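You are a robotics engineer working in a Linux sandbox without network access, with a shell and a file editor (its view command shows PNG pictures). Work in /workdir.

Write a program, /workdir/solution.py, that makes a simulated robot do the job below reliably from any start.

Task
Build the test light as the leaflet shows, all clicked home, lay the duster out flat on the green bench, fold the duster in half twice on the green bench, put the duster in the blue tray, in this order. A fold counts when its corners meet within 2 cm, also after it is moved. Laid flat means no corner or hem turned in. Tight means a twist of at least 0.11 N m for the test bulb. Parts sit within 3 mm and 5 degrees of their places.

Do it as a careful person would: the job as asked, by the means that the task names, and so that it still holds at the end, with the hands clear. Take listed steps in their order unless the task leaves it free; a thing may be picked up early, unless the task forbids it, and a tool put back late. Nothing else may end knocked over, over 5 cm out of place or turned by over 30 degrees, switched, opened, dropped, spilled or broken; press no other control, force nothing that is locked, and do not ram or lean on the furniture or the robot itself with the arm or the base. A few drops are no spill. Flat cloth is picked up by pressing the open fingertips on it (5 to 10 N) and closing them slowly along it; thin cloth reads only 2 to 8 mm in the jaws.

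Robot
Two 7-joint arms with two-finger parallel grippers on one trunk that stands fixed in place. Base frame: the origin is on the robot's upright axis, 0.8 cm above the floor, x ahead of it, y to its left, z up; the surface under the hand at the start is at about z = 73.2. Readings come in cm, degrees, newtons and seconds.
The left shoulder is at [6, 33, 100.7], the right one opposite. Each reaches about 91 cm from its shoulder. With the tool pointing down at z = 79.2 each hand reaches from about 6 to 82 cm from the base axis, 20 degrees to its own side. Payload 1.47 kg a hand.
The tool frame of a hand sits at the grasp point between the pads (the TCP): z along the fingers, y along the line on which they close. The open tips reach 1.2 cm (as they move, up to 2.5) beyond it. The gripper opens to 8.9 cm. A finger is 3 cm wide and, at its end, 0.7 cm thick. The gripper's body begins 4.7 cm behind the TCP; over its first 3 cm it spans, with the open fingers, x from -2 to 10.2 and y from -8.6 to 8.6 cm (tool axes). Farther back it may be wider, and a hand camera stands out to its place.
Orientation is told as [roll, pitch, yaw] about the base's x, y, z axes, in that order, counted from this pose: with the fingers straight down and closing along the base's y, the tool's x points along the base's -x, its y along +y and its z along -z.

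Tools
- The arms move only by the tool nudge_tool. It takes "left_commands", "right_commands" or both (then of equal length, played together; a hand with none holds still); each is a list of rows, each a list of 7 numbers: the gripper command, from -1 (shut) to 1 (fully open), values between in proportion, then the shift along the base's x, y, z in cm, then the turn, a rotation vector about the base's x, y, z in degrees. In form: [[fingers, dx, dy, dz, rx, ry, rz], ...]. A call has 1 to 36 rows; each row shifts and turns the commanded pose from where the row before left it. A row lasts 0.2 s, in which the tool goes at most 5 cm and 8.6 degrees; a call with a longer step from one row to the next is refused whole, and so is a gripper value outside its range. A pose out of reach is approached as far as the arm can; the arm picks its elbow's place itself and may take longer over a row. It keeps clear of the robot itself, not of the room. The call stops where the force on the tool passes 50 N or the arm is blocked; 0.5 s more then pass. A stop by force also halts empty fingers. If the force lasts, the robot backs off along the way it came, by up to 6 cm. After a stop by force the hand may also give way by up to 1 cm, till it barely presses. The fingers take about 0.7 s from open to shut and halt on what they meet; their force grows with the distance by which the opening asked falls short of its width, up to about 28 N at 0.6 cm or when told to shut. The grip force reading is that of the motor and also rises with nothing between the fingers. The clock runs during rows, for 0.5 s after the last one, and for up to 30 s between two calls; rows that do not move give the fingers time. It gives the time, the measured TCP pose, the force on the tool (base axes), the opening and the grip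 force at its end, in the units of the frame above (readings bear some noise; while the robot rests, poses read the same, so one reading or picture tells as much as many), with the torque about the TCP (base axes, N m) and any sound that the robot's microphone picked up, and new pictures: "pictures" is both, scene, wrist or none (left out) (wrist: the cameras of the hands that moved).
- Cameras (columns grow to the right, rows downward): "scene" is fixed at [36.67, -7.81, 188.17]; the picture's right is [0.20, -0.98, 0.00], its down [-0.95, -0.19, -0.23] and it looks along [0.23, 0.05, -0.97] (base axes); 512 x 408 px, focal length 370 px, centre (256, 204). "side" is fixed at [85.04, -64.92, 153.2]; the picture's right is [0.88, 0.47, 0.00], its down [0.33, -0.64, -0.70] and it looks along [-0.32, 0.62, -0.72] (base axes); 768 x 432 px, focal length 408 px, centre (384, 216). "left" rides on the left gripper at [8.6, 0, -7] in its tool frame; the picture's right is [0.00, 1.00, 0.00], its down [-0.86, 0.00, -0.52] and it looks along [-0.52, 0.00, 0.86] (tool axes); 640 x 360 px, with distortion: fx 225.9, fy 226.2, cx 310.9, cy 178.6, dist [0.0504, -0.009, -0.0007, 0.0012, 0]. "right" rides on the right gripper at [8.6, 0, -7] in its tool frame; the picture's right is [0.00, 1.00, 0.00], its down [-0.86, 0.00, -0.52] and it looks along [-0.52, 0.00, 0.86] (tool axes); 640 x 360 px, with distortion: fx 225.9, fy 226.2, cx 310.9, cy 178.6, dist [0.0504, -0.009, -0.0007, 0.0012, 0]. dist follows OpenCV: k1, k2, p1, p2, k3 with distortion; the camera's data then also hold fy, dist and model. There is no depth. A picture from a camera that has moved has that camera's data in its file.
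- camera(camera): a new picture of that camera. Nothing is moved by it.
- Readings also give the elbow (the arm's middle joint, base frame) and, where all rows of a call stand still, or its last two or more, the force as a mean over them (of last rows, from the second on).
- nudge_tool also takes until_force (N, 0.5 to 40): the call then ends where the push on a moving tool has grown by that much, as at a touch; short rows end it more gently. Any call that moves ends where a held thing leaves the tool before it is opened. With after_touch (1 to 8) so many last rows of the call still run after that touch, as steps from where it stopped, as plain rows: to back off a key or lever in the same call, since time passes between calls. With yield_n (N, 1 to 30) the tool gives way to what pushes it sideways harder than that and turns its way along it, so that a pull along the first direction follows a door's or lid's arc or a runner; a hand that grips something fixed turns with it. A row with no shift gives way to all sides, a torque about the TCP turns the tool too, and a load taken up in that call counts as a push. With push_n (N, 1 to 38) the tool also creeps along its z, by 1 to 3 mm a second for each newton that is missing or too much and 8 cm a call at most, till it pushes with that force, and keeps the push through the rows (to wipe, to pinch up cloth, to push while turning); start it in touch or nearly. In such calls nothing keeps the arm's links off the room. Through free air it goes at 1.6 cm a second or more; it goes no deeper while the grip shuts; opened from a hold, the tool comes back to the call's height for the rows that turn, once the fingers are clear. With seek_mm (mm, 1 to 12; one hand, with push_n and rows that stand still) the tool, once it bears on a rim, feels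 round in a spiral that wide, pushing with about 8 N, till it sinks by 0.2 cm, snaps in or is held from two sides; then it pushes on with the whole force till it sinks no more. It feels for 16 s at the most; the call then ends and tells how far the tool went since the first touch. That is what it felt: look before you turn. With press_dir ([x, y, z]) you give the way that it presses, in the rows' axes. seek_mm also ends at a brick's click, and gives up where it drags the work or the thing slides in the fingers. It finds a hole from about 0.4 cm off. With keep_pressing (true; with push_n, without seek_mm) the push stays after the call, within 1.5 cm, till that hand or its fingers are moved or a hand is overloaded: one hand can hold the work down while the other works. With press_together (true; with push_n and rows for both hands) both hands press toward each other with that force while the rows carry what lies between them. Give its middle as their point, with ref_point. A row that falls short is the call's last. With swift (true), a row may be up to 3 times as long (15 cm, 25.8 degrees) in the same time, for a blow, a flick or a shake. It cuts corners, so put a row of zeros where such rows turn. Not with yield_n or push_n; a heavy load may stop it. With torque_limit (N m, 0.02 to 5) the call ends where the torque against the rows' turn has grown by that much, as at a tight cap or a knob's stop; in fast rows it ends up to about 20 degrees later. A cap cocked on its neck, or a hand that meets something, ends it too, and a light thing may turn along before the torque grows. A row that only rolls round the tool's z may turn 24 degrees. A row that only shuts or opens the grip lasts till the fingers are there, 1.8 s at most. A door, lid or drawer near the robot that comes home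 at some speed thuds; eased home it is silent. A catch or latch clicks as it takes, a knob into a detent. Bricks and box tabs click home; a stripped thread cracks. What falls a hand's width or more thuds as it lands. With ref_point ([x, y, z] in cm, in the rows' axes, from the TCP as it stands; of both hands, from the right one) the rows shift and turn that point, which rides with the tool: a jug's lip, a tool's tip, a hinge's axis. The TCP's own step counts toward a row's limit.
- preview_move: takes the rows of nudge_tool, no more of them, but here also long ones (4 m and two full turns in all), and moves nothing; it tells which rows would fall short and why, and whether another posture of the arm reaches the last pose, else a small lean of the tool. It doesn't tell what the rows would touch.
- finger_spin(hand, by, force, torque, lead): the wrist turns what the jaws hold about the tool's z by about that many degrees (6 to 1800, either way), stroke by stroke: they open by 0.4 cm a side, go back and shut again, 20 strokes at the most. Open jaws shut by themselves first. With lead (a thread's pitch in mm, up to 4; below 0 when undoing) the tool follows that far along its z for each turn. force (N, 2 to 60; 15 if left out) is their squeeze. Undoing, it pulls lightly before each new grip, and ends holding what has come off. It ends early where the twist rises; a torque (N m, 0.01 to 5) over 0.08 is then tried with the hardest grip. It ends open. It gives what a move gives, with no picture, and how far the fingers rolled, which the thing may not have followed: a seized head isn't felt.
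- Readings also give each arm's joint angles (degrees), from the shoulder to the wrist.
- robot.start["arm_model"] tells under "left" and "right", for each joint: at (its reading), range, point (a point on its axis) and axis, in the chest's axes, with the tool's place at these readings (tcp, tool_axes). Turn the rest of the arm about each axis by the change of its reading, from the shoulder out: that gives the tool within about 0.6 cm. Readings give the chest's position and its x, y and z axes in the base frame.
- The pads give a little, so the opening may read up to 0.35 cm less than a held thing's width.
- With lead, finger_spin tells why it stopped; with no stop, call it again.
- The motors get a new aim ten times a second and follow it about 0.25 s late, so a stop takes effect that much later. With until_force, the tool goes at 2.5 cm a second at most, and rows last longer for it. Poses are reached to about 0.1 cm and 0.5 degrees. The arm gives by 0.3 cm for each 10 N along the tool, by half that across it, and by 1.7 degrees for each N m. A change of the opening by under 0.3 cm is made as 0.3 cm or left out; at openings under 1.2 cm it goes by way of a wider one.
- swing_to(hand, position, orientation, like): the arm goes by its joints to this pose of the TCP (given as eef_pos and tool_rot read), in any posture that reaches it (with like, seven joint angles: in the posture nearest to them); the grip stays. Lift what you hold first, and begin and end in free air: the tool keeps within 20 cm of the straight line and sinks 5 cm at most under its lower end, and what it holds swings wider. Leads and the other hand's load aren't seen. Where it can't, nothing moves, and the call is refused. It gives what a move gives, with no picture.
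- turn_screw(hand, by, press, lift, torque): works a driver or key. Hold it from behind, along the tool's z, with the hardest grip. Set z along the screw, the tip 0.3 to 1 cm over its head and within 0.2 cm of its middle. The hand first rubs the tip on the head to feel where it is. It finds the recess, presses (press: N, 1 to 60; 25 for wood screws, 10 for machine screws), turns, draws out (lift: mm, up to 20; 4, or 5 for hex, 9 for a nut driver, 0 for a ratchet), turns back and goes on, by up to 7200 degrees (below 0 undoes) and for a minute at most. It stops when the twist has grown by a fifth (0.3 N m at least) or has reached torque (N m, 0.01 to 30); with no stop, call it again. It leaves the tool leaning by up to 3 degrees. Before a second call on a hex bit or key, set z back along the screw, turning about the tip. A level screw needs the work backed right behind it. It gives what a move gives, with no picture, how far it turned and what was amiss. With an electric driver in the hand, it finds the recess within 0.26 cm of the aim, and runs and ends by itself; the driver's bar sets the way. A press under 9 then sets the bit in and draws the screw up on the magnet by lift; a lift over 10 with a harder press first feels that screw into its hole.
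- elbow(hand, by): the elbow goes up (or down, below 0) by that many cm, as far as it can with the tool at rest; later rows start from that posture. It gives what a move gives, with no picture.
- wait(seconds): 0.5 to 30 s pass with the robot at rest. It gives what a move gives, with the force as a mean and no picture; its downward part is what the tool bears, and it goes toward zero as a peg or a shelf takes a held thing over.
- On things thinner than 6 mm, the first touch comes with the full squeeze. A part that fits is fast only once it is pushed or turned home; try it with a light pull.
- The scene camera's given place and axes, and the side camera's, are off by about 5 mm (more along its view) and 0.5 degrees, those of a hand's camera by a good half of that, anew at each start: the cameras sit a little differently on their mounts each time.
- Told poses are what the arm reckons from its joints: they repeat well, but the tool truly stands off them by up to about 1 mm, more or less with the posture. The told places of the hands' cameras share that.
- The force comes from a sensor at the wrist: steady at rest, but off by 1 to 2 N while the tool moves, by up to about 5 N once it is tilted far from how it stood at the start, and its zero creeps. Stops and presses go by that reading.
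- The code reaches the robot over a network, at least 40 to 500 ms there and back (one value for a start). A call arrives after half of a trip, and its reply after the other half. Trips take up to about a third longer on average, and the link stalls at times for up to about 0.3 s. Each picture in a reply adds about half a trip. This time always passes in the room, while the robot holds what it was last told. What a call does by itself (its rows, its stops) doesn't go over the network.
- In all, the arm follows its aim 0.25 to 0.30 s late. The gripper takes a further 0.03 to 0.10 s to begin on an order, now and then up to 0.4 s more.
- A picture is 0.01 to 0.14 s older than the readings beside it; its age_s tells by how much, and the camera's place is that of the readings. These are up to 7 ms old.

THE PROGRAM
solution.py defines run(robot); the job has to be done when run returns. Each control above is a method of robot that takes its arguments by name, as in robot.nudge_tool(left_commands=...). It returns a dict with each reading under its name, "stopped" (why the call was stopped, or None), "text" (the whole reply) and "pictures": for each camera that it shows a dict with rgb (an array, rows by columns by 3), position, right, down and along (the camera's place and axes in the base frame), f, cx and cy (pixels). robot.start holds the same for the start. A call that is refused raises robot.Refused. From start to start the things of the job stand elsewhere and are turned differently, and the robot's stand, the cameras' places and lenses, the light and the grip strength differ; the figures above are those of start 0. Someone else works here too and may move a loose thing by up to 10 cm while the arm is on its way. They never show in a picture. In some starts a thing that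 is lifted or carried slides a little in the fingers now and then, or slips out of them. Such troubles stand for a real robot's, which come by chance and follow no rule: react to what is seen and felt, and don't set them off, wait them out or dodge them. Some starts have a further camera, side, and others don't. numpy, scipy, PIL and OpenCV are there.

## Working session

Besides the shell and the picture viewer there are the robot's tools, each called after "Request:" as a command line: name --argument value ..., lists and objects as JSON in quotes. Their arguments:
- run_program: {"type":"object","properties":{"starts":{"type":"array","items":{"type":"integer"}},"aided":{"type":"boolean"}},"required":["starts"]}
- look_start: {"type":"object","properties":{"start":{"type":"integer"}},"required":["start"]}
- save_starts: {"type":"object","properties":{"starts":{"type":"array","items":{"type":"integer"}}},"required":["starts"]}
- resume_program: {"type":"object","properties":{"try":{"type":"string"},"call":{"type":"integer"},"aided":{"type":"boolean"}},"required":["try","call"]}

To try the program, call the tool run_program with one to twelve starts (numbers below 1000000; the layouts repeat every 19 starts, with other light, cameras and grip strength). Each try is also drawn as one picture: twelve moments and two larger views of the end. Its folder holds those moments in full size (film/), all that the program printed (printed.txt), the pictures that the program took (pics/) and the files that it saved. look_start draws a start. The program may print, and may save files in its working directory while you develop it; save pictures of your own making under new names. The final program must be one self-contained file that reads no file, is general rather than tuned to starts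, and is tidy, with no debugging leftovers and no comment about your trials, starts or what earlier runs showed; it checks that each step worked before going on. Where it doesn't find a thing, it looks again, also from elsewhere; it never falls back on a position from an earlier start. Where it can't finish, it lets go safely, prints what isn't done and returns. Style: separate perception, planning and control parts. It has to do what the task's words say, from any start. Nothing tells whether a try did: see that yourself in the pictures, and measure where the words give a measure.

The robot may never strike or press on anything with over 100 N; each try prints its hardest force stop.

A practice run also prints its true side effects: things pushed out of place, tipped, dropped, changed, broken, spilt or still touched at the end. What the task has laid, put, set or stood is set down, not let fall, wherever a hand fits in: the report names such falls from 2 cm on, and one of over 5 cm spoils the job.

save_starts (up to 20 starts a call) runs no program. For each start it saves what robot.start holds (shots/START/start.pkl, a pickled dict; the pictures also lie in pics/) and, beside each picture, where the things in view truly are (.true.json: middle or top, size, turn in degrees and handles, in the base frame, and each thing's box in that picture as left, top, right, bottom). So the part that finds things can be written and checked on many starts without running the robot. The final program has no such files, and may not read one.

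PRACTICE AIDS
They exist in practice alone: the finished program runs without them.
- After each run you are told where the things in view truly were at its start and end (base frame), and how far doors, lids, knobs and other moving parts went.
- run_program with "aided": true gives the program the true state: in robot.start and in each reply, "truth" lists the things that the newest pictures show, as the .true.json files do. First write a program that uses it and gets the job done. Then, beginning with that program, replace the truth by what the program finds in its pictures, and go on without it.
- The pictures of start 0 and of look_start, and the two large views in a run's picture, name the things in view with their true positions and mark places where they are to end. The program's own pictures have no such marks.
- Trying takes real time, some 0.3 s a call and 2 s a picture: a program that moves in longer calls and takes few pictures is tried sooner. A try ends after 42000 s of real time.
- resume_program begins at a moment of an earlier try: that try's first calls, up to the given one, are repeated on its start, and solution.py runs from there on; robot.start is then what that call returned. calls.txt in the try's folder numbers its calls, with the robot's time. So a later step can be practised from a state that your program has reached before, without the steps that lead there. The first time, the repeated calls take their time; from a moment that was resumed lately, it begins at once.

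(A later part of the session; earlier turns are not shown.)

```bash
cd /workdir && cat > /tmp/e.py <<'EOF'
import sys; sys.path.insert(0,'dev'); from ed import *
block('55','def plan_flip(','def folding_place','''@dataclass
class Nip:
    """How the fingers pinch a hem: their opening, their distances from that hem and from the side, and their push."""

    width: float
    tail: float
    inset: float
    push: float


NIPS = [Nip(3.2, 0.9, 2.0, 6), Nip(5.0, 1.3, 1.2, 8)]


def plan_lay(scene, space, hands, held, free, nip):
    """Both hands lift the duster by the `held` hem, lay its lower half down and bring that hem back over it. Or None."""
    along, left, reach = unit((free - held).sum(0)), unit(held[0] - held[1]), nip.tail + nip.width
    hang, best = DUSTER_SIDE - reach, None
    runs, heights = np.transpose([(0, hang + 2.8), (0, hang + 1.5), (4, hang - 0.8), (8, hang - 3.7), (15.5, hang - 12.5),
                                  (HEM_RUN + reach, F1[0]), (HEM_RUN + reach, 1), (HEM_RUN + reach / 2, 6)])
    for start in (2, -1, 5, -4, 8, 11):
        line = held + (nip.tail + nip.width / 2) * unit(free - held)
        swept = np.linspace(*line, 15)[:, None] + (start + np.arange(18)[:, None]) * along
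        room = min(space.tree.query(at_height(swept, 0.5))[0].min(), swept[..., 0].min() - scene.low[0] - 1)
        stations, cost = [], abs(start - 2) / 6 + max(2 - room, 0) if room > 0.3 else np.inf
        for hand, inward, end in zip(hands, (-left, left), line):
            if cost < (best.cost if best else np.inf):
                tips = end + nip.inset * inward + np.outer([0, start / 3, *(start + runs)], along)
                apart = [(bearing(-inward), inward * lean, (lean - 15) / 5) for lean in (16, 22, 29)]
                attitudes = pinch_attitudes(left) if length(held[0] - held[1]) > 22 else apart
                poses, effort = cloth_poses(space, hand, at_height(tips, [PRESS_HEIGHT, 11, *heights]), attitudes, nip.width)
                stations, cost = stations + [poses], cost + effort
        if cost < (best.cost if best else np.inf):
            best = Lay(hands, np.stack(stations, 1), along, nip.width, cost, line + (start + HEM_RUN) * along)
    return best


def plan_first_fold(scene, space, hands, corners):
    return easiest(plan_lay(scene, space, hands, *hems, NIPS[0]) for hems in (corners, corners[::-1]))


''')
sub('55','F1, F2, ST = [0, 9]','F1, F2, ST = [2.3, 3]')
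sub('10','NIP_INSET = 4.6  # A nip leaves a curl in the hem, so it keeps this far from the corner.','HEM_RUN = 2.6  # How far the hands have gone when the lower hem of the hanging duster comes to rest.')
block('80','        team = self.pinch(duster, lay, 6, (0.1, 1.3)','    def fold_second','''        self.fold(duster, lay, NIPS[0])

    def fold(self, duster, lay, nip):
        """The duster is swung along briskly as it lands, so that its lower end trails. The fingers spread their pleats."""
        team = self.pinch(duster, lay, nip.push, (0.1, 1.3))
        team.move(*lay.stations[1:4], step=2.5)
        team.move(*lay.stations[4:6], step=4.99)
        team.move(lay.stations[6], step=1.8)
        for station in lay.stations[7:9]:
            offsets = pose_of(at_height(self.find_hem(team, lay, nip), 0))
            team.move(offsets @ station, step=1.5)
        self.folds.append(lay.along)
        self.last_seen = lay.hem.mean(0) + lay.along * DUSTER_SIDE / 4
        team.fingers(0, 0, 0, *np.linspace(1.3, lay.width + 0.4, 5), slide=at_height(-lay.along / 2, 0), push=F1[1])
        team.move([raised(hand.pose, 2) for hand in team.hands], offsets @ lay.stations[9], step=2)

    def find_hem(self, team, lay, nip):
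        """How far off the plan the hem that is on the bench lies, for each hand."""
        self.hand.rest()
        outline = Outline.find([hand.view() for hand in team.hands], "yellow", 0.15, lay.hem.min(0) - 12, lay.hem.max(0) + 12)
        corners = [outline and outline.corner_near(place, unit(place - lay.hem.mean(0)) - lay.along) for place in lay.hem]
        if any(corner is None for corner in corners):
            raise Mishap("it doesn't lie as it should")
        offsets = corners - lay.hem
        share = 1 - 2 * nip.inset / length(lay.hem[0] - lay.hem[1])
        return offsets.mean(0) + np.outer((offsets - offsets.mean(0)) @ lay.along, lay.along) * share

''')
s=open('dev/trace.py').read()
i=s.index('_f=Team.fingers'); j=s.index("after(Link,'call',lambda L,r,n")
s=s[:i]+'''_f=Team.fingers
SHOT=[lambda f,tag:0]
def fingers(t,*a,**k):
    f=CUR[0]; shut=f and 'push' in k and a[-1]==0 and len(a)>5; down=f and t.hands[0].asked==0 and a[-1]>0 and a[0]==0
    if shut: rel(f,'before')
    elif down: rel(f,'down'); SHOT[0](f,'down')
    x=_f(t,*a,**k)
    if shut: rel(f,'pinch%s'%[h.opening for h in t.hands]); SHOT[0](f,'pinch')
    if down: rel(f,'open'); SHOT[0](f,'open')
    return x
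Team.fingers=fingers
def hemlog(f,x,t,lay,*a): rel(f,'hem%s%s'%(x.round(1).tolist(),[h.opening for h in t.hands])); SHOT[0](f,'hem')
after(Folder,'find_hem',hemlog)
'''+s[j:]
s=s.replace(",'' if lay.hem is None else 'draw %.0f'%(13.6-(lay.hem.mean(0)-d.middle)@lay.along))",")")
open('dev/trace.py','w').write(s)
EOF
python /tmp/e.py; cat > dev/v.py <<'EOF'
def hshot(f,tag):
    ims=[cv2.resize(h.view().rgb[60:360,110:510,::-1],(267,200),interpolation=cv2.INTER_AREA) for h in f.lay.hands]
    cv2.imwrite('shot%03d_%s.png'%(_N[0],tag),np.hstack(ims))
SHOT[0]=hshot
STOP=1; RESUME={10:'074_start10/c101'}
EOF
./build.sh dev/trace.py dev/x1.py dev/v.py; cat dev/shots.py; ls runs | tail -3
```

```text
import sys,glob,cv2,numpy as np,os
rows=[]
for a in sys.argv[1:]:
  for r in sorted(glob.glob(f'/workdir/runs/{a}*')):
    fs=sorted(glob.glob(r+'/top*.png')+glob.glob(r+'/shot*.png'),key=os.path.getmtime); i=[j for j,f in enumerate(fs) if 'shot' in f]
    fs=fs[max(i[0]-1,0):] if i else fs[-8:]
    ims=[cv2.imread(f) for f in fs]; ims=[m if len(m)==200 else cv2.resize(m,(200,200),interpolation=cv2.INTER_AREA) for m in ims]
    if ims: rows.append(np.hstack(ims)[:,:2000])
w=max(r.shape[1] for r in rows); cv2.imwrite('/workdir/m.png',np.vstack([np.pad(r,((0,0),(0,w-r.shape[1]),(0,0))) for r in rows]))
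091_start36
091_start7
092_start10
```

Request:
resume_program --try "074_start10" --call 101 --aided true

```text
start 10: the program ran to its end; ended at 1062 s after 398 calls; force stops 0; side effects: none; picture: runs/093_start10/film.png
truly, at the start (base frame, cm): skirt ring middle [42.9, -14.4, 73.9], turned -165.0 degrees; bulb holder middle [73.3, -5.7, 75.0], turned 55.0 degrees; test bulb middle [46.6, 0.5, 75.0], turned 160.0 degrees; switch module middle [69.5, -13.2, 74.2], turned 115.0 degrees; fuse bridge middle [62.4, 3.1, 73.7], turned 36.0 degrees; pilot neon middle [49.5, -9.0, 73.7], turned 156.0 degrees; probe terminal middle [60.5, -23.7, 73.7], turned 92.0 degrees; duster middle [54.9, 20.9, 74.7], its own corners [[49.1, 29.4, 73.1], [50.1, 19.6, 73.2], [55.7, 14.1, 75.4], [60.2, 25.5, 73.1]], 30% lying open; green bench top [65.2, -29.4, 73.0], turned -98.0 degrees; blue tray top [61.2, 45.5, 73.4], turned -98.0 degrees; solder reel middle [50.1, -39.3, 77.4], turned -98.0 degrees; folded beige shorts middle [46.5, -41.3, 75.4], turned -97.0 degrees; folded beige shorts middle [44.5, -42.5, 73.8], turned -100.0 degrees; leaflet middle [89.4, -8.0, 86.3], turned -93.0 degrees; red tape middle [42.4, -46.7, 77.2], turned -98.0 degrees; dish middle [67.5, -47.9, 74.1], turned -98.0 degrees
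truly, at the end (base frame, cm): skirt ring middle [42.9, -14.4, 73.9], turned -165.0 degrees; bulb holder middle [73.3, -5.7, 75.0], turned 55.0 degrees; test bulb middle [47.0, -1.7, 75.0], turned -50.0 degrees; switch module middle [69.5, -13.2, 74.2], turned 115.0 degrees; fuse bridge middle [64.5, -0.6, 73.7], turned -15.0 degrees; pilot neon middle [49.5, -9.0, 73.7], turned 156.0 degrees; probe terminal middle [60.5, -23.7, 73.7], turned 92.0 degrees; duster middle [58.5, 7.9, 73.3], its own corners [[72.0, 13.7, 73.2], [45.2, 14.4, 73.4], [45.0, 14.8, 73.1], [72.5, 13.9, 73.1]], 51% lying open; green bench top [65.2, -29.4, 73.0], turned -98.0 degrees; blue tray top [61.2, 45.5, 73.4], turned -98.0 degrees; red tape middle [42.4, -46.7, 77.2], turned -98.0 degrees; folded beige shorts middle [46.5, -41.3, 75.4], turned -97.0 degrees; solder reel middle [50.1, -39.3, 77.4], turned -98.0 degrees; folded beige shorts middle [44.5, -42.5, 73.8], turned -100.0 degrees; blue tray middle [61.2, 45.5, 74.4], turned -98.0 degrees; dish middle [67.5, -47.9, 74.1], turned -98.0 degrees
The duster: it doesn't lie as it should; looking again.
```

```bash
cd /workdir && ./cl.sh 093; python dev/shots.py 093
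```

```text
== 093_start10 97 51 50 50 46 49 51 51 49 51 51 51 51 51 51 51 51 51 51 51 51 50 51 51 51 51 51 51 51 51 51 51 51 51 51 50 51 51 51 51 51 #391
 lay 1. 0.1 95 0 95 0 c0.2
 before #10 al -2.9 -2.5 24.0 24.2 ac 13.7 -13.8 -13.9 13.3 z 0.1 0.2 0.5 0.2
 pinch0.2 0.23 #11 al -1.4 -1.0 22.8 22.8 ac 13.9 -13.7 -13.8 13.5 z 0.1 0.1 0.5 0.2
 hem0.6 -0.2 0.5 -0.20.2 0.23 #19 al -0.7 -0.3 -12.6 -12.6 ac 13.8 -13.7 -13.9 13.3 z 9.6 9.6 0.1 0.1
PRINT #25 The duster: it doesnt lie as it should; looking again.
EXC ps push=4
~~~~~~~~~~~~~~^^^^^^^^^^^^^^^^^^^^^^^^^^^^^^^^^^^^^^^^^^^^^^^^^^^^^^^^^^^^^^^^^^
e "solution.py" line 1341 in play
top = self.link.call"nudge_tool" **commands **options"stopped"
 ~~~~~~~~~~~~~~^^^^^^^^^^^^^^^^^^^^^^^^^^^^^^^^^^^^^
e "solution.py" line 2146 in g
=fself*a**k
e "solution.py" line 2146 in g
=fself*a**k
e "solution.py" line 2107 in _logged
f time.time-LIMIT1>LIMIT0: raise TimeoutErrorwatchdog
 ^^^^^^^^^^^^^^^^^^^^^^^^^^^^^^
utError: watchdog
```

```bash
cd /workdir && cat >> dev/x1.py <<'EOF'
QUIT=[True]
_lg=Hand.let_go
def lg(h):
    if QUIT[0]: raise Done
    _lg(h)
Hand.let_go=lg
EOF
cat > dev/shots.py <<'EOF'
import sys,glob,cv2,numpy as np,os,re
pat=sys.argv[2] if len(sys.argv)>2 else '.'; rows=[]
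for a in sys.argv[1].split(','):
  for r in sorted(glob.glob(f'/workdir/runs/{a}*')):
    fs=[f for f in sorted(glob.glob(r+'/shot*.png')) if re.search(pat,os.path.basename(f))]+sorted(glob.glob(r+'/top*.png'))[-1:]
    ims=[cv2.imread(f) for f in fs]; ims=[m if len(m)==200 else cv2.resize(m,(200,200),interpolation=cv2.INTER_AREA) for m in ims]; row=[]
    for m in ims:
        if sum(x.shape[1] for x in row)+m.shape[1]>1850: rows.append(np.hstack(row)); row=[]
        row.append(m)
    if row: rows.append(np.hstack(row))
w=max(r.shape[1] for r in rows); cv2.imwrite('/workdir/m.png',np.vstack([np.pad(r,((0,0),(0,w-r.shape[1]),(0,0))) for r in rows]))
EOF
python dev/shots.py 093
```

```text
(no output)
```

View /workdir/m.png

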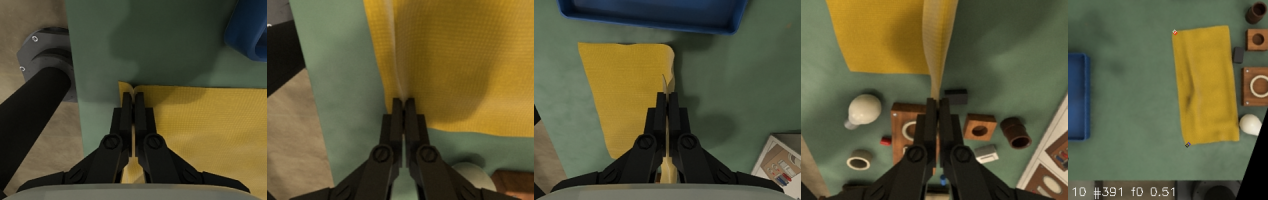

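```bash
cd /workdir && cat > /tmp/e.py <<'EOF'
import sys; sys.path.insert(0,'dev'); from ed import *
sub('80','''        for station in lay.stations[7:9]:
            offsets = pose_of(at_height(self.find_hem(team, lay, nip), 0))
            team.move(offsets @ station, step=1.5)
''','''        *landing, clear = pose_of(at_height(self.find_hem(team, lay, nip), 0)) @ lay.stations[7:]
        team.move(*landing, step=1.5)
''')
sub('80','offsets @ lay.stations[9]','clear')
EOF
python /tmp/e.py; ./build.sh dev/trace.py dev/x1.py dev/v.py
```

```text
(no output)
```

Request:
resume_program --try "074_start10" --call 101 --aided true

```text
start 10: the program ran to its end; ended at 275 s after 37 calls; force stops 0; side effects: none; picture: runs/094_start10/film.png
truly, at the start (base frame, cm): skirt ring middle [42.9, -14.4, 73.9], turned -165.0 degrees; bulb holder middle [73.3, -5.7, 75.0], turned 55.0 degrees; test bulb middle [46.6, 0.5, 75.0], turned 160.0 degrees; switch module middle [69.5, -13.2, 74.2], turned 115.0 degrees; fuse bridge middle [62.4, 3.1, 73.7], turned 36.0 degrees; pilot neon middle [49.5, -9.0, 73.7], turned 156.0 degrees; probe terminal middle [60.5, -23.7, 73.7], turned 92.0 degrees; duster middle [54.9, 20.9, 74.7], its own corners [[49.1, 29.4, 73.1], [50.1, 19.6, 73.2], [55.7, 14.1, 75.4], [60.2, 25.5, 73.1]], 30% lying open; green bench top [65.2, -29.4, 73.0], turned -98.0 degrees; blue tray top [61.2, 45.5, 73.4], turned -98.0 degrees; solder reel middle [50.1, -39.3, 77.4], turned -98.0 degrees; folded beige shorts middle [46.5, -41.3, 75.4], turned -97.0 degrees; folded beige shorts middle [44.5, -42.5, 73.8], turned -100.0 degrees; leaflet middle [89.4, -8.0, 86.3], turned -93.0 degrees; red tape middle [42.4, -46.7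, 77.2], turned -98.0 degrees; dish middle [67.5, -47.9, 74.1], turned -98.0 degrees
truly, at the end (base frame, cm): skirt ring middle [42.9, -14.4, 73.9], turned -165.0 degrees; bulb holder middle [73.3, -5.7, 75.0], turned 55.0 degrees; test bulb middle [47.5, -0.3, 75.0], turned -90.0 degrees; switch module middle [69.5, -13.2, 74.2], turned 115.0 degrees; fuse bridge middle [63.0, 1.5, 73.7], turned 1.0 degrees; pilot neon middle [49.5, -9.0, 73.7], turned 156.0 degrees; probe terminal middle [60.5, -23.7, 73.7], turned 92.0 degrees; duster middle [54.8, 19.6, 73.4], its own corners [[51.2, 33.4, 73.1], [49.8, 6.2, 73.1], [47.2, 6.6, 73.1], [48.5, 33.4, 73.1]], 50% lying open; green bench top [65.2, -29.4, 73.0], turned -98.0 degrees; blue tray top [61.2, 45.5, 73.4], turned -98.0 degrees; red tape middle [42.4, -46.7, 77.2], turned -98.0 degrees; folded beige shorts middle [46.5, -41.3, 75.4], turned -97.0 degrees; solder reel middle [50.1, -39.3, 77.4], turned -98.0 degrees; folded beige shorts middle [44.5, -42.5, 73.8], turned -100.0 degrees; dish middle [67.5, -47.9, 74.1], turned -98.0 degrees; grey shorts middle [45.4, -83.5, 76.4], its own corners (two of the hem, then the upper outer ends) [[41.1, -81.8, 73.2], [40.1, -94.8, 73.2], [50.4, -96.2, 73.6], [55.1, -81.9, 73.3]], the middle of its top edge [46.4, -91.3, 73.2], 18% lying open
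```

```bash
cd /workdir && ./cl.sh 094; python dev/shots.py 094 'down|open'
```

```text
== 094_start10 97 #3
 lay 1. 0.1 95 0 95 0 c0.2
 before #10 al -2.9 -2.5 24.0 24.2 ac 13.7 -13.8 -13.8 13.3 z 0.1 0.2 0.5 0.2
 pinch0.23 0.23 #11 al -1.3 -1.1 22.9 23.0 ac 13.8 -13.7 -13.9 13.4 z 0.1 0.1 0.5 0.2
 hem0.6 -0.3 0.9 -0.20.23 0.23 #19 al -1.0 -0.2 -12.4 -12.6 ac 13.8 -13.7 -13.9 13.3 z 9.8 9.6 0.1 0.1
 down #22 al -1.5 -0.5 -4.4 -4.7 ac 13.7 -13.8 -13.6 13.6 z 0.2 0.1 0.1 0.1
 open #25 al -0.5 -0.1 -2.9 -3.2 ac 13.6 -13.6 -13.4 13.5 z 0.1 0.1 0.1 0.1
look 10 #33 f1 2.70 v13 0 a0.98 -5. 28.4  4.1 13.4 26.6 27.7 -4.2 -4.2 -6.8 -6.9 13.5 -13.7 -13.5 13.4
```

View /workdir/m.png

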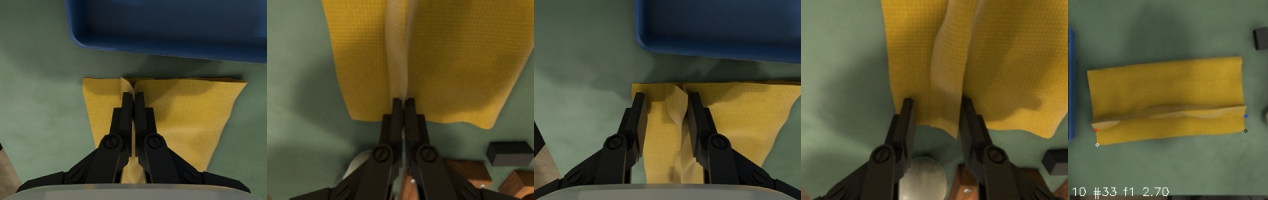

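```bash
cd /workdir && sed -n 1,80p dev/hooks.py; ls runs/094_start10; tail -22 runs/094_start10/calls.txt | cut -c1-200
```

```text
# ---------------- dev hooks ----------------
import os,time,json,glob,pickle
np.set_printoptions(precision=2,suppress=True,linewidth=190)
_T0=time.time(); _LOG=open('log.txt','w') if 'runs' in os.getcwd() else None
def log(*a): print('%4.0f'%(time.time()-_T0),*a,file=_LOG,flush=True)
def start_id(): return int(os.getcwd().split('start')[-1].split('_')[0])
def shot_truth(i):
    T={}
    for f in glob.glob(f'/workdir/shots/{i}/pics/*.true.json'):
        for t in json.load(open(f))['things']:
            if t['name']=='blue tray' and 'top' not in t: continue
            T[t['name']]=t
    return T
def true_frame(T):
    b=T['green bench']; return pose_of(b['top'],turn(UP*(b['yaw']+90)))@pose_of([-12.5,18.5,0])
TRUTH={}; _N=[0]; LIMIT=[1500]
_call=Link.call
def _logged(self,name,**kw):
    _N[0]+=1
    if _N[0]==1: LIMIT.append(time.time())
    if time.time()-LIMIT[1]>LIMIT[0]: raise TimeoutError('watchdog')
    try: r=_call(self,name,**kw)
    except Mishap as e: log('   #',_N[0],e); raise
    for t in r.get('truth') or []:
        if t['name']=='blue tray' and 'top' not in t: continue
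        TRUTH[t['name']]=t
    if r.get('stopped') and 'asked' not in r['stopped'] and 'seek_mm' not in kw: log('   #',_N[0],name,'STOPPED',r['stopped'])
    return r
Link.call=_logged
_V=[0]
def keep(v,tag,**extra):
    os.makedirs('v',exist_ok=True)
    d=dict(png=cv2.imencode('.png',v.rgb[...,::-1])[1],f=v.focal[0],fy=v.focal[1],cx=v.centre[0],cy=v.centre[1],dist=v.distortion,pose=v.pose,tool=v.tool,opening=v.opening,truth=dict(TRUTH),call=_N[0],**extra)
    pickle.dump(d,open('v/%03d_%s.pkl'%(_V[0],tag),'wb')); _V[0]+=1
def loadv(f):
    d=pickle.load(open(f,'rb')); d['rgb']=cv2.imdecode(d['png'],1)[...,::-1]; v=View(d,d['pose'],d['tool'],d['opening']); v.d=d; return v
def extra(r): return ' | '.join(l.split('; the commanded')[0] for l in r['text'].split('\n') if not l.startswith(('left_','right_','chest','clock','right joints','left joints','stops so far')))
def fix_start(robot):
    """resume support"""
    d=pickle.load(open(f'/workdir/shots/{start_id()%19}/start.pkl','rb'))
    if 'arm_model' not in robot.start or robot.start.get('clock',1)>0:
        r=robot.wait(seconds=1); r['arm_model']=d['arm_model']
        r['pictures']={c:robot.camera(camera=c)['pictures'][c] for c in('left','right','scene')}
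        robot.start=r
def rig(robot):
    fix_start(robot)
    L=Link(robot); T=shot_truth(start_id()); F=true_frame(T); TRUTH.update(T)
    l,r=Hand(L,'left'),Hand(L,'right'); l.frame=r.frame=F
    for h in (l,r): h.asked=0 if h.read('grasp_force')>8 else h.opening
    for t in robot.start.get('truth') or []:
        if t['name']!='blue tray': TRUTH[t['name']]=t
    return L,l,r,F
def tipp(p,R,w): return pose_of(np.array(p,float)-R[:,2]*tip_reach(w),R)
def heard(r): return ' '.join(l for l in r['text'].split('\n') if l.startswith('heard'))
TN={HOLDER:'bulb holder',RING:'skirt ring',BULB:'test bulb',SWITCH:'switch module',FUSE:'fuse bridge',PROBE:'probe terminal',NEON:'pilot neon'}
c3.state
c33.state
calls.txt
film
film.png
log.txt
pics
printed.txt
shot013_pinch.png
shot021_hem.png
shot024_down.png
shot027_open.png
solution.py
top00.png
top01.png
v
117 241.3 s camera
118 241.9 s camera
119 245.7 s nudge_tool
120 247.9 s nudge_tool
121 250.5 s nudge_tool
122 251.9 s wait
123 252.3 s camera
124 252.9 s camera
125 253.7 s camera
126 254.3 s camera
127 258.1 s nudge_tool
128 258.6 s camera
129 259.2 s camera
130 262.0 s nudge_tool
131 262.4 s camera
132 263.1 s camera
133 264.9 s nudge_tool
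134 268.4 s swing_to
135 270.7 s swing_to
136 272.4 s nudge_tool
137 273.9 s wait
138 274.3 s camera
```

```bash
cd /workdir && cat > /tmp/e.py <<'EOF'
import sys; sys.path.insert(0,'dev'); from ed import *
sub('80','''        team.fingers(0, 0, 0, *np.linspace(1.3, lay.width + 0.4, 5), slide=at_height(-lay.along / 2, 0), push=F1[1])
''','''        team.fingers(0, 0, 0, 0, push=F1[1])
        team.fingers(0, *np.linspace(1.3, lay.width + 0.8, 6), slide=at_height(-lay.along / 2, 0), push=F1[1])
''')
EOF
python /tmp/e.py; cat >> dev/v.py <<'EOF'
F1[1]=6; NIPS[0].tail=1.4
after(Team,'play',lambda t,x,r,push=0,**k:push and log('  F',[(round(h.force[2],1),round(apply(h.pose,[0,0,tip_reach(h.opening)])[2],2)) for h in t.hands]))
EOF
./build.sh dev/trace.py dev/x1.py dev/v.py
```

```text
(no output)
```

Request:
resume_program --try "074_start10" --call 101 --aided true

```text
start 10: the program ran to its end; ended at 266 s after 38 calls; force stops 0; side effects: none; picture: runs/095_start10/film.png
truly, at the start (base frame, cm): skirt ring middle [42.9, -14.4, 73.9], turned -165.0 degrees; bulb holder middle [73.3, -5.7, 75.0], turned 55.0 degrees; test bulb middle [46.6, 0.5, 75.0], turned 160.0 degrees; switch module middle [69.5, -13.2, 74.2], turned 115.0 degrees; fuse bridge middle [62.4, 3.1, 73.7], turned 36.0 degrees; pilot neon middle [49.5, -9.0, 73.7], turned 156.0 degrees; probe terminal middle [60.5, -23.7, 73.7], turned 92.0 degrees; duster middle [54.9, 20.9, 74.7], its own corners [[49.1, 29.4, 73.1], [50.1, 19.6, 73.2], [55.7, 14.1, 75.4], [60.2, 25.5, 73.1]], 30% lying open; green bench top [65.2, -29.4, 73.0], turned -98.0 degrees; blue tray top [61.2, 45.5, 73.4], turned -98.0 degrees; solder reel middle [50.1, -39.3, 77.4], turned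 -98.0 degrees; folded beige shorts middle [46.5, -41.3, 75.4], turned -97.0 degrees; folded beige shorts middle [44.5, -42.5, 73.8], turned -100.0 degrees; leaflet middle [89.4, -8.0, 86.3], turned -93.0 degrees; red tape middle [42.4, -46.7, 77.2], turned -98.0 degrees; dish middle [67.5, -47.9, 74.1], turned -98.0 degrees
truly, at the end (base frame, cm): skirt ring middle [42.9, -14.4, 73.9], turned -165.0 degrees; bulb holder middle [73.3, -5.7, 75.0], turned 55.0 degrees; test bulb middle [47.5, -0.3, 75.0], turned -90.0 degrees; switch module middle [69.5, -13.2, 74.2], turned 115.0 degrees; fuse bridge middle [63.0, 1.5, 73.7], turned 1.0 degrees; pilot neon middle [49.5, -9.0, 73.7], turned 156.0 degrees; probe terminal middle [60.5, -23.7, 73.7], turned 92.0 degrees; duster middle [53.8, 19.8, 73.3], its own corners [[48.0, 33.5, 73.2], [54.4, 7.2, 73.2], [46.7, 5.9, 73.1], [46.8, 33.3, 73.1]], 51% lying open; green bench top [65.2, -29.4, 73.0], turned -98.0 degrees; blue tray top [61.2, 45.5, 73.4], turned -98.0 degrees; red tape middle [42.4, -46.7, 77.2], turned -98.0 degrees; folded beige shorts middle [46.5, -41.3, 75.4], turned -97.0 degrees; solder reel middle [50.1, -39.3, 77.4], turned -98.0 degrees; folded beige shorts middle [44.5, -42.5, 73.8], turned -100.0 degrees; dish middle [67.5, -47.9, 74.1], turned -98.0 degrees; grey shorts middle [45.4, -83.5, 76.4], its own corners (two of the hem, then the upper outer ends) [[41.1, -81.8, 73.2], [40.1, -94.8, 73.2], [50.4, -96.2, 73.6], [55.1, -81.9, 73.3]], the middle of its top edge [46.4, -91.3, 73.2], 18% lying open
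```

```bash
cd /workdir && ./cl.sh 095 | sed 's/np.float64//g'; python dev/shots.py 095 'down|open'
```

```text
== 095_start10 97 #3
 lay 1. 0.1 96 0 96 0 c0.5
 before #10 al -3.4 -2.9 23.6 23.8 ac 13.7 -13.8 -13.8 13.4 z 0.1 0.2 0.5 0.2
 F 6.0 0.09 5.4 0.05
 pinch0.2 0.27 #11 al -1.8 -1.8 22.1 22.2 ac 13.7 -13.5 -14.1 13.1 z 0.1 0.1 0.5 0.2
 hem-0.8 -0.5 -0.1 -0.40.2 0.16 #19 al -0.4 0.3 -13.0 -14.3 ac 13.8 -13.1 -14.2 13.0 z 8.9 6.5 0.1 0.1
 F 2.7 0.13 5.1 0.94
 down #23 al -2.2 3.2 -4.3 -5.7 ac 13.8 -12.6 -13.8 13.3 z 0.1 0.2 0.1 0.1
 F 4.4 0.14 -0.3 0.7
 open #26 al -2.9 4.8 -2.8 -4.4 ac 13.6 -12.4 -14.1 13.3 z 0.1 0.2 0.1 0.1
look 10 #34 f1 7.81 v13 1 a1.00 -6.3 28.4 13.5 13.2 27.4 27.7 -5.4 1.0 -6.7 -6.6 13.6 -12.7 -14.0 13.4
```

View /workdir/m.png

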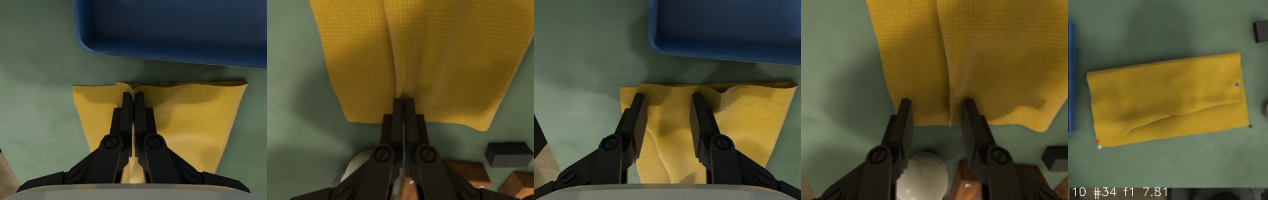

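```bash
cd /workdir && cat dev/f1tab.py; python dev/f1tab.py 074; cat dev/last2.py; python - <<'EOF'
import glob,cv2,numpy as np,re
ims=[]
for r in sorted(glob.glob('/workdir/runs/074*')):
    L=[l for l in open(r+'/log.txt') if ' look ' in l]
    i=[j for j,l in enumerate(L) if ' f1 ' in l]
    if i: ims.append(cv2.imread(r+'/top%02d.png'%i[0])[40:256])
ims+=[ims[0]*0]*(12-len(ims))
cv2.imwrite('/workdir/m.png',np.vstack([np.hstack(ims[:6]),np.hstack(ims[6:])]))
EOF
```

```text
import glob,re,sys,numpy as np
np.set_printoptions(precision=1,suppress=True,linewidth=200)
for pat in sys.argv[1:]:
  for d in sorted(glob.glob('/workdir/runs/%s*'%pat)):
    L=open(d+'/log.txt').read().split('\n'); pin=''
    for l in L:
        if 'pinch[' in l and ',' in l.split('#')[0]:
            pin+=l.split('pinch')[1].split('#')[0]; v=np.array(re.findall(r'-?\d+\.\d',l.split(' al ')[1]),float).reshape(3,4); tops=np.sort(np.argsort(v[0])[:2])
        if ' look ' in l and ' f1 ' in l and pin:
            v=np.array(re.findall(r'-?\d+\.\d',l.split('[[')[1]),float).reshape(2,4); o=[]
            for t in tops:
                b=[i for i in ((t+1)%4,(t-1)%4) if i not in tops][0]; o.append('c%d short %4.1f in %4.1f'%(t,v[0,t]-v[0,b],abs(v[1,b])-abs(v[1,t])))
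            print(d[14:].replace('_start',':'),*o,l.split(' f1 ')[1][:4],pin); pin=''
074:1 c1 short  0.2 in  0.4 c2 short -1.3 in  1.3 1.84 [0.36, 0.36] 
074:10 c0 short  0.0 in  0.0 c1 short  0.3 in  0.1 0.36 [0.2, 0.23] 
074:11 c0 short -0.3 in  0.2 c3 short  1.5 in  0.8 1.85 [0.22, 0.22] 
074:14 c0 short  0.8 in  0.2 c1 short  0.2 in  0.9 0.95 [0.24, 0.24] 
074:17 c0 short -0.5 in -0.3 c1 short  0.5 in  0.3 0.59 [0.2, 0.32] 
074:26 c0 short -0.1 in  0.0 c1 short  0.5 in  0.8 0.93 [0.24, 0.24] 
074:29 c0 short -1.2 in  0.6 c1 short  1.5 in -0.1 1.51 [0.25, 0.29] 
074:30 c0 short  1.5 in  0.9 c3 short -1.1 in  0.4 1.71 [0.21, 0.24] 
074:33 c0 short  0.1 in -0.1 c1 short  0.5 in  0.9 1.62 [0.23, 0.27] 
074:35 c0 short -0.4 in  0.6 c1 short  2.2 in  0.1 2.16 [0.23, 0.21] 
074:36 c0 short  0.8 in  0.4 c1 short  0.6 in  1.1 1.32 [0.17, 0.27] 
import sys,glob,cv2,numpy as np
n=int(sys.argv[2]) if len(sys.argv)>2 else 2
ims=[cv2.resize(cv2.imread(f),(200,200),interpolation=cv2.INTER_AREA) for d in sorted(glob.glob('/workdir/runs/%s*'%sys.argv[1])) for f in sorted(glob.glob(d+'/top*.png'))[-n:]]
w=8 if 8%n==0 else 9
ims+=[0*ims[0]]*(-len(ims)%w)
cv2.imwrite('/workdir/m.png',np.vstack([np.hstack(ims[i:i+w]) for i in range(0,len(ims),w)]))
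```

View /workdir/m.png

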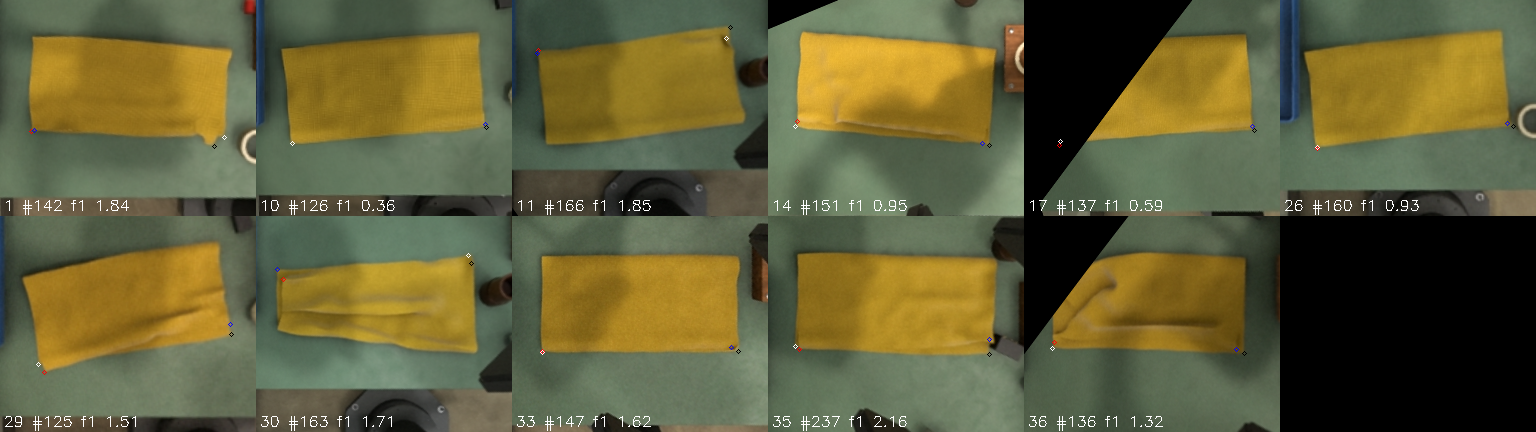

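```bash
cd /workdir && for k in 10 17 26 33 14 35 29; do grep -E -A3 'pinch\[0\.[0-9]+, ' runs/074_start$k/log.txt | head -3 | cut -c6-150 | sed 's/  */ /g'; done
```

```text
 pinch[0.2, 0.23] #109 al -0.4 -0.2 24.1 24.1 ac 13.7 -13.6 -13.9 13.4 z 0.1 0.3 0.5 0.2
 laid #115 al -0.4 -0.3 -12.3 -12.4 ac 13.8 -13.6 -14.0 13.3 z 12.0 12.1 0.1 0.1
 hem off [[2.1, -0.2], [2.2, 0.0]] err [[0.1, -0.2], [0.6, 0.3]]
 pinch[0.2, 0.32] #117 al -1.4 0.3 24.7 23.9 ac 13.5 -13.3 -13.7 13.5 z 0.1 0.1 0.0 0.0
 laid #123 al -1.4 0.2 -11.9 -13.1 ac 13.7 -13.2 -14.6 12.6 z 12.0 12.0 0.0 0.0
 hem off [[1.8, -0.9], [2.0, -1.1]] err [[-0.0, -0.3], [0.3, 0.2]]
 pinch[0.24, 0.24] #143 al -0.5 0.3 24.9 23.9 ac 13.7 -13.3 -13.6 13.7 z -0.2 0.2 -0.2 0.7
 laid #149 al -0.5 0.3 -13.7 -13.9 ac 13.9 -13.4 -14.3 13.3 z 11.9 12.2 -0.2 -0.2
 hem off [[0.9, -0.4], [0.7, 0.0]] err [[0.2, -0.1], [0.5, 0.7]]
 pinch[0.23, 0.27] #130 al -0.7 -0.1 24.1 24.3 ac 13.5 -12.3 -14.1 13.2 z 0.1 1.7 0.4 0.3
 laid #136 al -0.5 -0.1 -12.1 -12.9 ac 13.7 -12.5 -14.2 13.1 z 11.9 13.6 0.1 0.1
 hem off [[1.4, -0.4], [2.4, -0.5]] err [[0.2, -0.1], [0.3, 0.3]]
 pinch[0.24, 0.24] #131 al -0.1 -0.1 24.6 24.1 ac 13.0 -13.3 -13.8 13.6 z 0.4 0.4 0.0 0.2
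 laid #137 al -0.0 -0.1 -11.9 -11.4 ac 13.2 -13.3 -13.6 13.8 z 12.4 12.3 0.0 0.0
 hem off [[3.0, 0.2], [2.4, 0.0]] err [[0.2, -0.1], [0.2, 0.4]]
 pinch[0.23, 0.21] #219 al -0.1 -0.7 24.5 24.0 ac 13.6 -13.3 -12.9 14.1 z 0.1 0.3 1.1 0.2
 laid #225 al -0.2 -0.4 -12.4 -12.7 ac 13.5 -13.3 -14.6 12.7 z 12.0 11.6 -0.0 -0.0
 hem off [[1.7, -1.0], [1.7, -1.1]] err [[0.2, -0.1], [0.1, 0.1]]
 pinch[0.25, 0.29] #108 al -0.4 0.1 24.1 23.9 ac 13.8 -13.1 -13.8 13.6 z 0.0 0.4 0.0 0.3
 laid #114 al -0.3 0.4 -11.0 -12.6 ac 13.9 -13.1 -14.8 12.6 z 12.0 12.4 0.0 0.0
 hem off [[2.1, -0.9], [3.1, -0.9]] err [[0.2, -0.2], [0.2, 0.3]]
```

```bash
cd /workdir && cat > /tmp/e.py <<'EOF'
import sys; sys.path.insert(0,'dev'); from ed import *
sub('55','''(HEM_RUN + reach, F1[0]), (HEM_RUN + reach, 1), (HEM_RUN + reach / 2, 6)])''','''(land, F1[0]), (land, nip.top + 0.2), (land + nip.width / 2, nip.top + F1[2]), (land + 11, nip.top + F1[2]),
                                  (land + 11, 6)])''')
sub('55','''    hang, best = DUSTER_SIDE - reach, None''','''    hang, land, best = DUSTER_SIDE - reach, HEM_RUN + nip.tail + 0.3, None''')
sub('55','''    push: float
''','''    push: float
    top: float
''')
sub('55','NIPS = [Nip(3.2, 0.9, 2.0, 6), Nip(5.0, 1.3, 1.2, 8)]','NIPS = [Nip(3.2, 0.3, 1.5, 6, 0.3), Nip(4.6, 0.3, 0.8, 8, 0.6)]')
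sub('80','''        *landing, clear = pose_of(at_height(self.find_hem(team, lay, nip), 0)) @ lay.stations[7:]
        team.move(*landing, step=1.5)''','''        over, down, *stroke = pose_of(at_height(self.find_hem(team, lay, nip), 0)) @ lay.stations[7:]
        team.move(over, down, step=1.5)''')
block('80','        team.fingers(0, 0, 0, 0, push','    def find_hem','''        team.fingers(0, 0, 0, *np.linspace(1.3, lay.width, 5), slide=at_height(lay.along / 2, 0), push=F1[1])
        team.move(*stroke, step=1.5)

''')
sub('10','HEM_RUN = 2.6','HEM_RUN = 3.0')
EOF
python /tmp/e.py; cat > dev/v.py <<'EOF'
def hshot(f,tag):
    ims=[cv2.resize(h.view().rgb[60:360,110:510,::-1],(267,200),interpolation=cv2.INTER_AREA) for h in f.lay.hands]
    cv2.imwrite('shot%03d_%s.png'%(_N[0],tag),np.hstack(ims))
SHOT[0]=hshot
F1[:]=[2.3,5,.3]
after(Team,'play',lambda t,x,r,push=0,**k:push and log('  F',*['%.1f %.2f'%(h.force[2],apply(h.pose,[0,0,tip_reach(h.opening)])[2]) for h in t.hands]))
def exp(robot):
    f=begin(robot,'074_start10/c101'); d=f.look(); f.fold_first(d); d=_l(f)
    a=bearing(d.axes()[0]); SHOT[0]=lambda *a:0
    drag(f,d.middle,np.array([-4,30])-d.middle,az=a,w=8,yaw=90-a); f.folds=[heading(90)]; d=_l(f); SHOT[0]=hshot
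    K=d.corners(); lay=plan_lay(f.scene,f.scene.space(),f.cell.hands,*K,NIPS[1]); f.fold(d,lay,NIPS[1]); _l(f)
EOF
cat > b.sh <<'EOF'
./build.sh dev/trace.py dev/x1.py dev/y.py dev/edge.py dev/v.py
EOF
chmod +x b.sh; ./b.sh
```

```text
(no output)
```

Request:
resume_program --try "074_start10" --call 101 --aided true

```text
start 10: the program ran to its end; ended at 377 s after 88 calls; force stops 0; side effects: none; picture: runs/096_start10/film.png
truly, at the start (base frame, cm): skirt ring middle [42.9, -14.4, 73.9], turned -165.0 degrees; bulb holder middle [73.3, -5.7, 75.0], turned 55.0 degrees; test bulb middle [46.6, 0.5, 75.0], turned 160.0 degrees; switch module middle [69.5, -13.2, 74.2], turned 115.0 degrees; fuse bridge middle [62.4, 3.1, 73.7], turned 36.0 degrees; pilot neon middle [49.5, -9.0, 73.7], turned 156.0 degrees; probe terminal middle [60.5, -23.7, 73.7], turned 92.0 degrees; duster middle [54.9, 20.9, 74.7], its own corners [[49.1, 29.4, 73.1], [50.1, 19.6, 73.2], [55.7, 14.1, 75.4], [60.2, 25.5, 73.1]], 30% lying open; green bench top [65.2, -29.4, 73.0], turned -98.0 degrees; blue tray top [61.2, 45.5, 73.4], turned -98.0 degrees; solder reel middle [50.1, -39.3, 77.4], turned -98.0 degrees; folded beige shorts middle [46.5, -41.3, 75.4], turned -97.0 degrees; folded beige shorts middle [44.5, -42.5, 73.8], turned -100.0 degrees; leaflet middle [89.4, -8.0, 86.3], turned -93.0 degrees; red tape middle [42.4, -46.7, 77.2], turned -98.0 degrees; dish middle [67.5, -47.9, 74.1], turned -98.0 degrees
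truly, at the end (base frame, cm): skirt ring middle [42.9, -14.4, 73.9], turned -165.0 degrees; bulb holder middle [73.3, -5.7, 75.0], turned 55.0 degrees; test bulb middle [47.5, -0.3, 75.0], turned -90.0 degrees; switch module middle [69.5, -13.2, 74.2], turned 115.0 degrees; fuse bridge middle [63.0, 1.5, 73.7], turned 1.0 degrees; pilot neon middle [49.5, -9.0, 73.7], turned 156.0 degrees; probe terminal middle [60.5, -23.7, 73.7], turned 92.0 degrees; duster middle [63.2, 25.7, 73.6], its own corners [[57.2, 19.4, 73.2], [57.5, 17.9, 74.8], [52.5, 26.7, 73.2], [62.2, 21.5, 73.3]], 32% lying open; green bench top [65.2, -29.4, 73.0], turned -98.0 degrees; blue tray top [61.2, 45.5, 73.4], turned -98.0 degrees; red tape middle [42.4, -46.7, 77.2], turned -98.0 degrees; blue tray middle [61.2, 45.5, 74.4], turned -98.0 degrees; folded beige shorts middle [46.5, -41.3, 75.4], turned -97.0 degrees; solder reel middle [50.1, -39.3, 77.4], turned -98.0 degrees; folded beige shorts middle [44.5, -42.5, 73.8], turned -100.0 degrees; dish middle [67.5, -47.9, 74.1], turned -98.0 degrees
```

```bash
cd /workdir && ./cl.sh 096; python dev/shots.py 096 'pinch|down|open'
```

```text
== 096_start10 97 #3
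 lay 1. 0.1 96 0 96 0 c0.1
 before #10 al -2.3 -1.8 24.8 24.9 ac 13.7 -13.8 -13.8 13.4 z 0.1 0.2 0.5 0.2
 F 7.5 0.08 5.4 0.01
 pinch0.2 0.0 #11 al -0.3 -0.4 23.5 24.0 ac 13.5 -13.8 -14.1 13.1 z 0.2 0.1 0.5 0.2
 F 5.2 0.04
 before #16 al -0.4 -3.6 23.3 23.8 ac 13.5 -12.8 -14.1 13.2 z 0.2 0.3 0.5 0.2
 F 5.8 0.05
 pinch0.2 #17 al -0.5 -1.9 21.7 23.9 ac 13.5 -12.8 -15.1 12.1 z 0.2 0.5 0.5 0.2
 hem0.3 -2.4 3.2 -2.20.2 0.2 #25 al -0.4 -0.3 -9.4 -13.1 ac 13.6 -12.7 -16.0 10.9 z 11.6 8.7 0.1 0.1
 down #28 al -1.9 2.7 0.2 -2.4 ac 13.6 -11.1 -13.7 13.2 z 0.5 0.2 0.1 0.1
 F 4.7 0.21 4.5 0.15
 open #31 al -3.0 1.2 -1.3 -3.9 ac 13.4 -11.0 -13.7 13.1 z 0.2 0.1 0.1 0.1
look 10 #42 f1 4.58 v16 1 a0.92  3.5 27.2 12.4 12.1 27.1 27.7 -6.0 -2.1 -5.9 -6.0 13.6 -11.4 -13.9 13.2
 F 4.2 0.11
look 10 #51 f1 4.53 v17 1 a0.93 -3.7 30.  12.7 12.  26.9 27.5 -6.3 -2.1 -5.9 -6.3 13.5 -11.3 -13.8 13.2
 lay  1. -0. 90 16 -89 16 c0.5
 order 1 2 3 0
 before #58 al 22.0 24.4 -2.5 -2.8 ac -2.1 -6.0 -6.0 -6.7 z 0.2 0.1 0.1 0.1
 F 7.8 0.55 7.9 0.46
 pinch0.35 1.09 #59 al 20.2 22.7 -0.7 -0.8 ac -2.3 -5.3 -5.6 -6.7 z 0.2 0.1 0.1 0.2
 hem0.4 4.7 1.1 4.70.27 1.09 #67 al -10.5 -16.0 -1.6 -0.5 ac -3.5 4.6 -2.7 -6.2 z 1.9 0.2 4.5 8.5
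 down #70 al 1.8 -5.1 3.7 -1.0 ac -7.7 -0.4 -3.5 -6.4 z 1.9 0.2 0.2 0.1
 F -0.1 0.90 3.0 0.42
 open #73 al 3.2 -4.8 4.6 -2.9 ac -7.3 -1.2 -2.9 -6.6 z 2.0 0.2 0.3 0.1
 #76 SHORT right hand out of reach approached as far as the arm can: row 7 row 7: the arm is stretched; short by 0.8 cm and 0.0 degrees
look 10 #84 f2 11.01 v30 0 a1.24  1.9 35.3 9. 2.4 12.9 15.  -8.5 -0.9 -4.0 -7.1 3.3 10.0 -0.5 3.9
```

View /workdir/m.png

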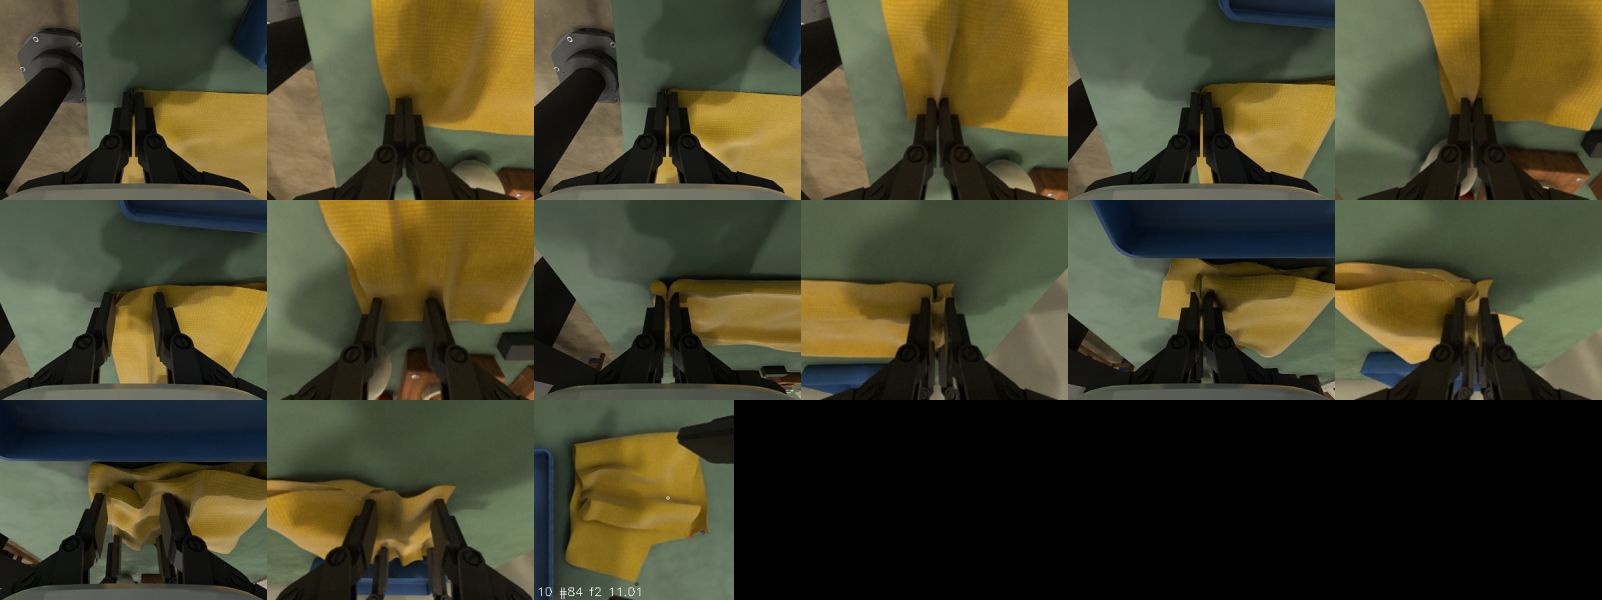

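```bash
cd /workdir
python dev/f1tab.py 072; grep -n -B2 -A12 'def plan_first_fold\|def plan_fold' runs/072_start10/solution.py | head -50; for d in runs/072*; do grep -E -m1 'pinch\[0\.[0-9]+, ' $d/log.txt | cut -c6-150 | sed 's/  */ /g'; done; python - <<'EOF'
import glob,cv2,numpy as np,re
ims=[]
for r in sorted(glob.glob('/workdir/runs/072*')):
    L=[l for l in open(r+'/log.txt') if ' look ' in l]
    i=[j for j,l in enumerate(L) if ' f1 ' in l]
    if i: ims.append(cv2.imread(r+'/top%02d.png'%i[0])[40:256])
ims+=[ims[0]*0]*(12-len(ims))
cv2.imwrite('/workdir/m.png',np.vstack([np.hstack(ims[:6]),np.hstack(ims[6:])]))
EOF
```

```text
1194-
1195-
1196:def plan_fold(scene, space, hands, corners, insets, width):
1197-    """The easiest fold in half of a duster with these corners, or None.
1198-
1199-    The hands pinch the crease, each at its inset from the left edge, and lift it until both halves hang.
1200-    Then they draw it along as they lower it. The half that ends on top gains some length in that, so it is given less.
1201-    """
1202-    best, hang = None, (DUSTER_SIDE - width) / 2
1203-    left, right = corners.mean(0)
1204-    across = unit(left - right)
1205-    runs, heights, leans = np.array([(0, hang + 1.5, 0), (4, hang - 0.8, 0), (8, hang - 3.7, 9), (12, 3.5, 21),
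1206-                                     (15, 1.2, 30), (18.5, 6, 20)]).T
1207-    for sign, back in itertools.product((1, -1), (6, 3, 9, 0, 12, 15)):
1208-        along = sign * np.array([across[1], -across[0]])
--
1223-
1224-
1225:def plan_first_fold(scene, space, hands, corners):
1226-    return plan_fold(scene, space, hands, corners, (0.088, 0.912), 5.5)
1227-
1228-
1229-def folding_place(scene, hands):
1230-    """Where between the board and the tray the open duster is easiest to fold."""
1231-    space, square = scene.space(), np.array([[(-1, 1), (-1, -1)], [(1, 1), (1, -1)]]) * DUSTER_SIDE / 2
1232-    roomiest = np.array([scene.low[0] + 19.5, (BOARD_SIZE[1] / 2 + scene.tray[1, 3] - TRAY_SIDE / 2) / 2])
1233-    best, lowest = roomiest, np.inf
1234-    for offset in itertools.product((0, -3, -5, 3), (0, 1.5, -1.5)):
1235-        lay = length(offset) < lowest and plan_first_fold(scene, space, hands, square + roomiest + offset)
1236-        if lay and lay.cost + length(offset) < lowest:
1237-            best, lowest = roomiest + offset, lay.cost + length(offset)
```

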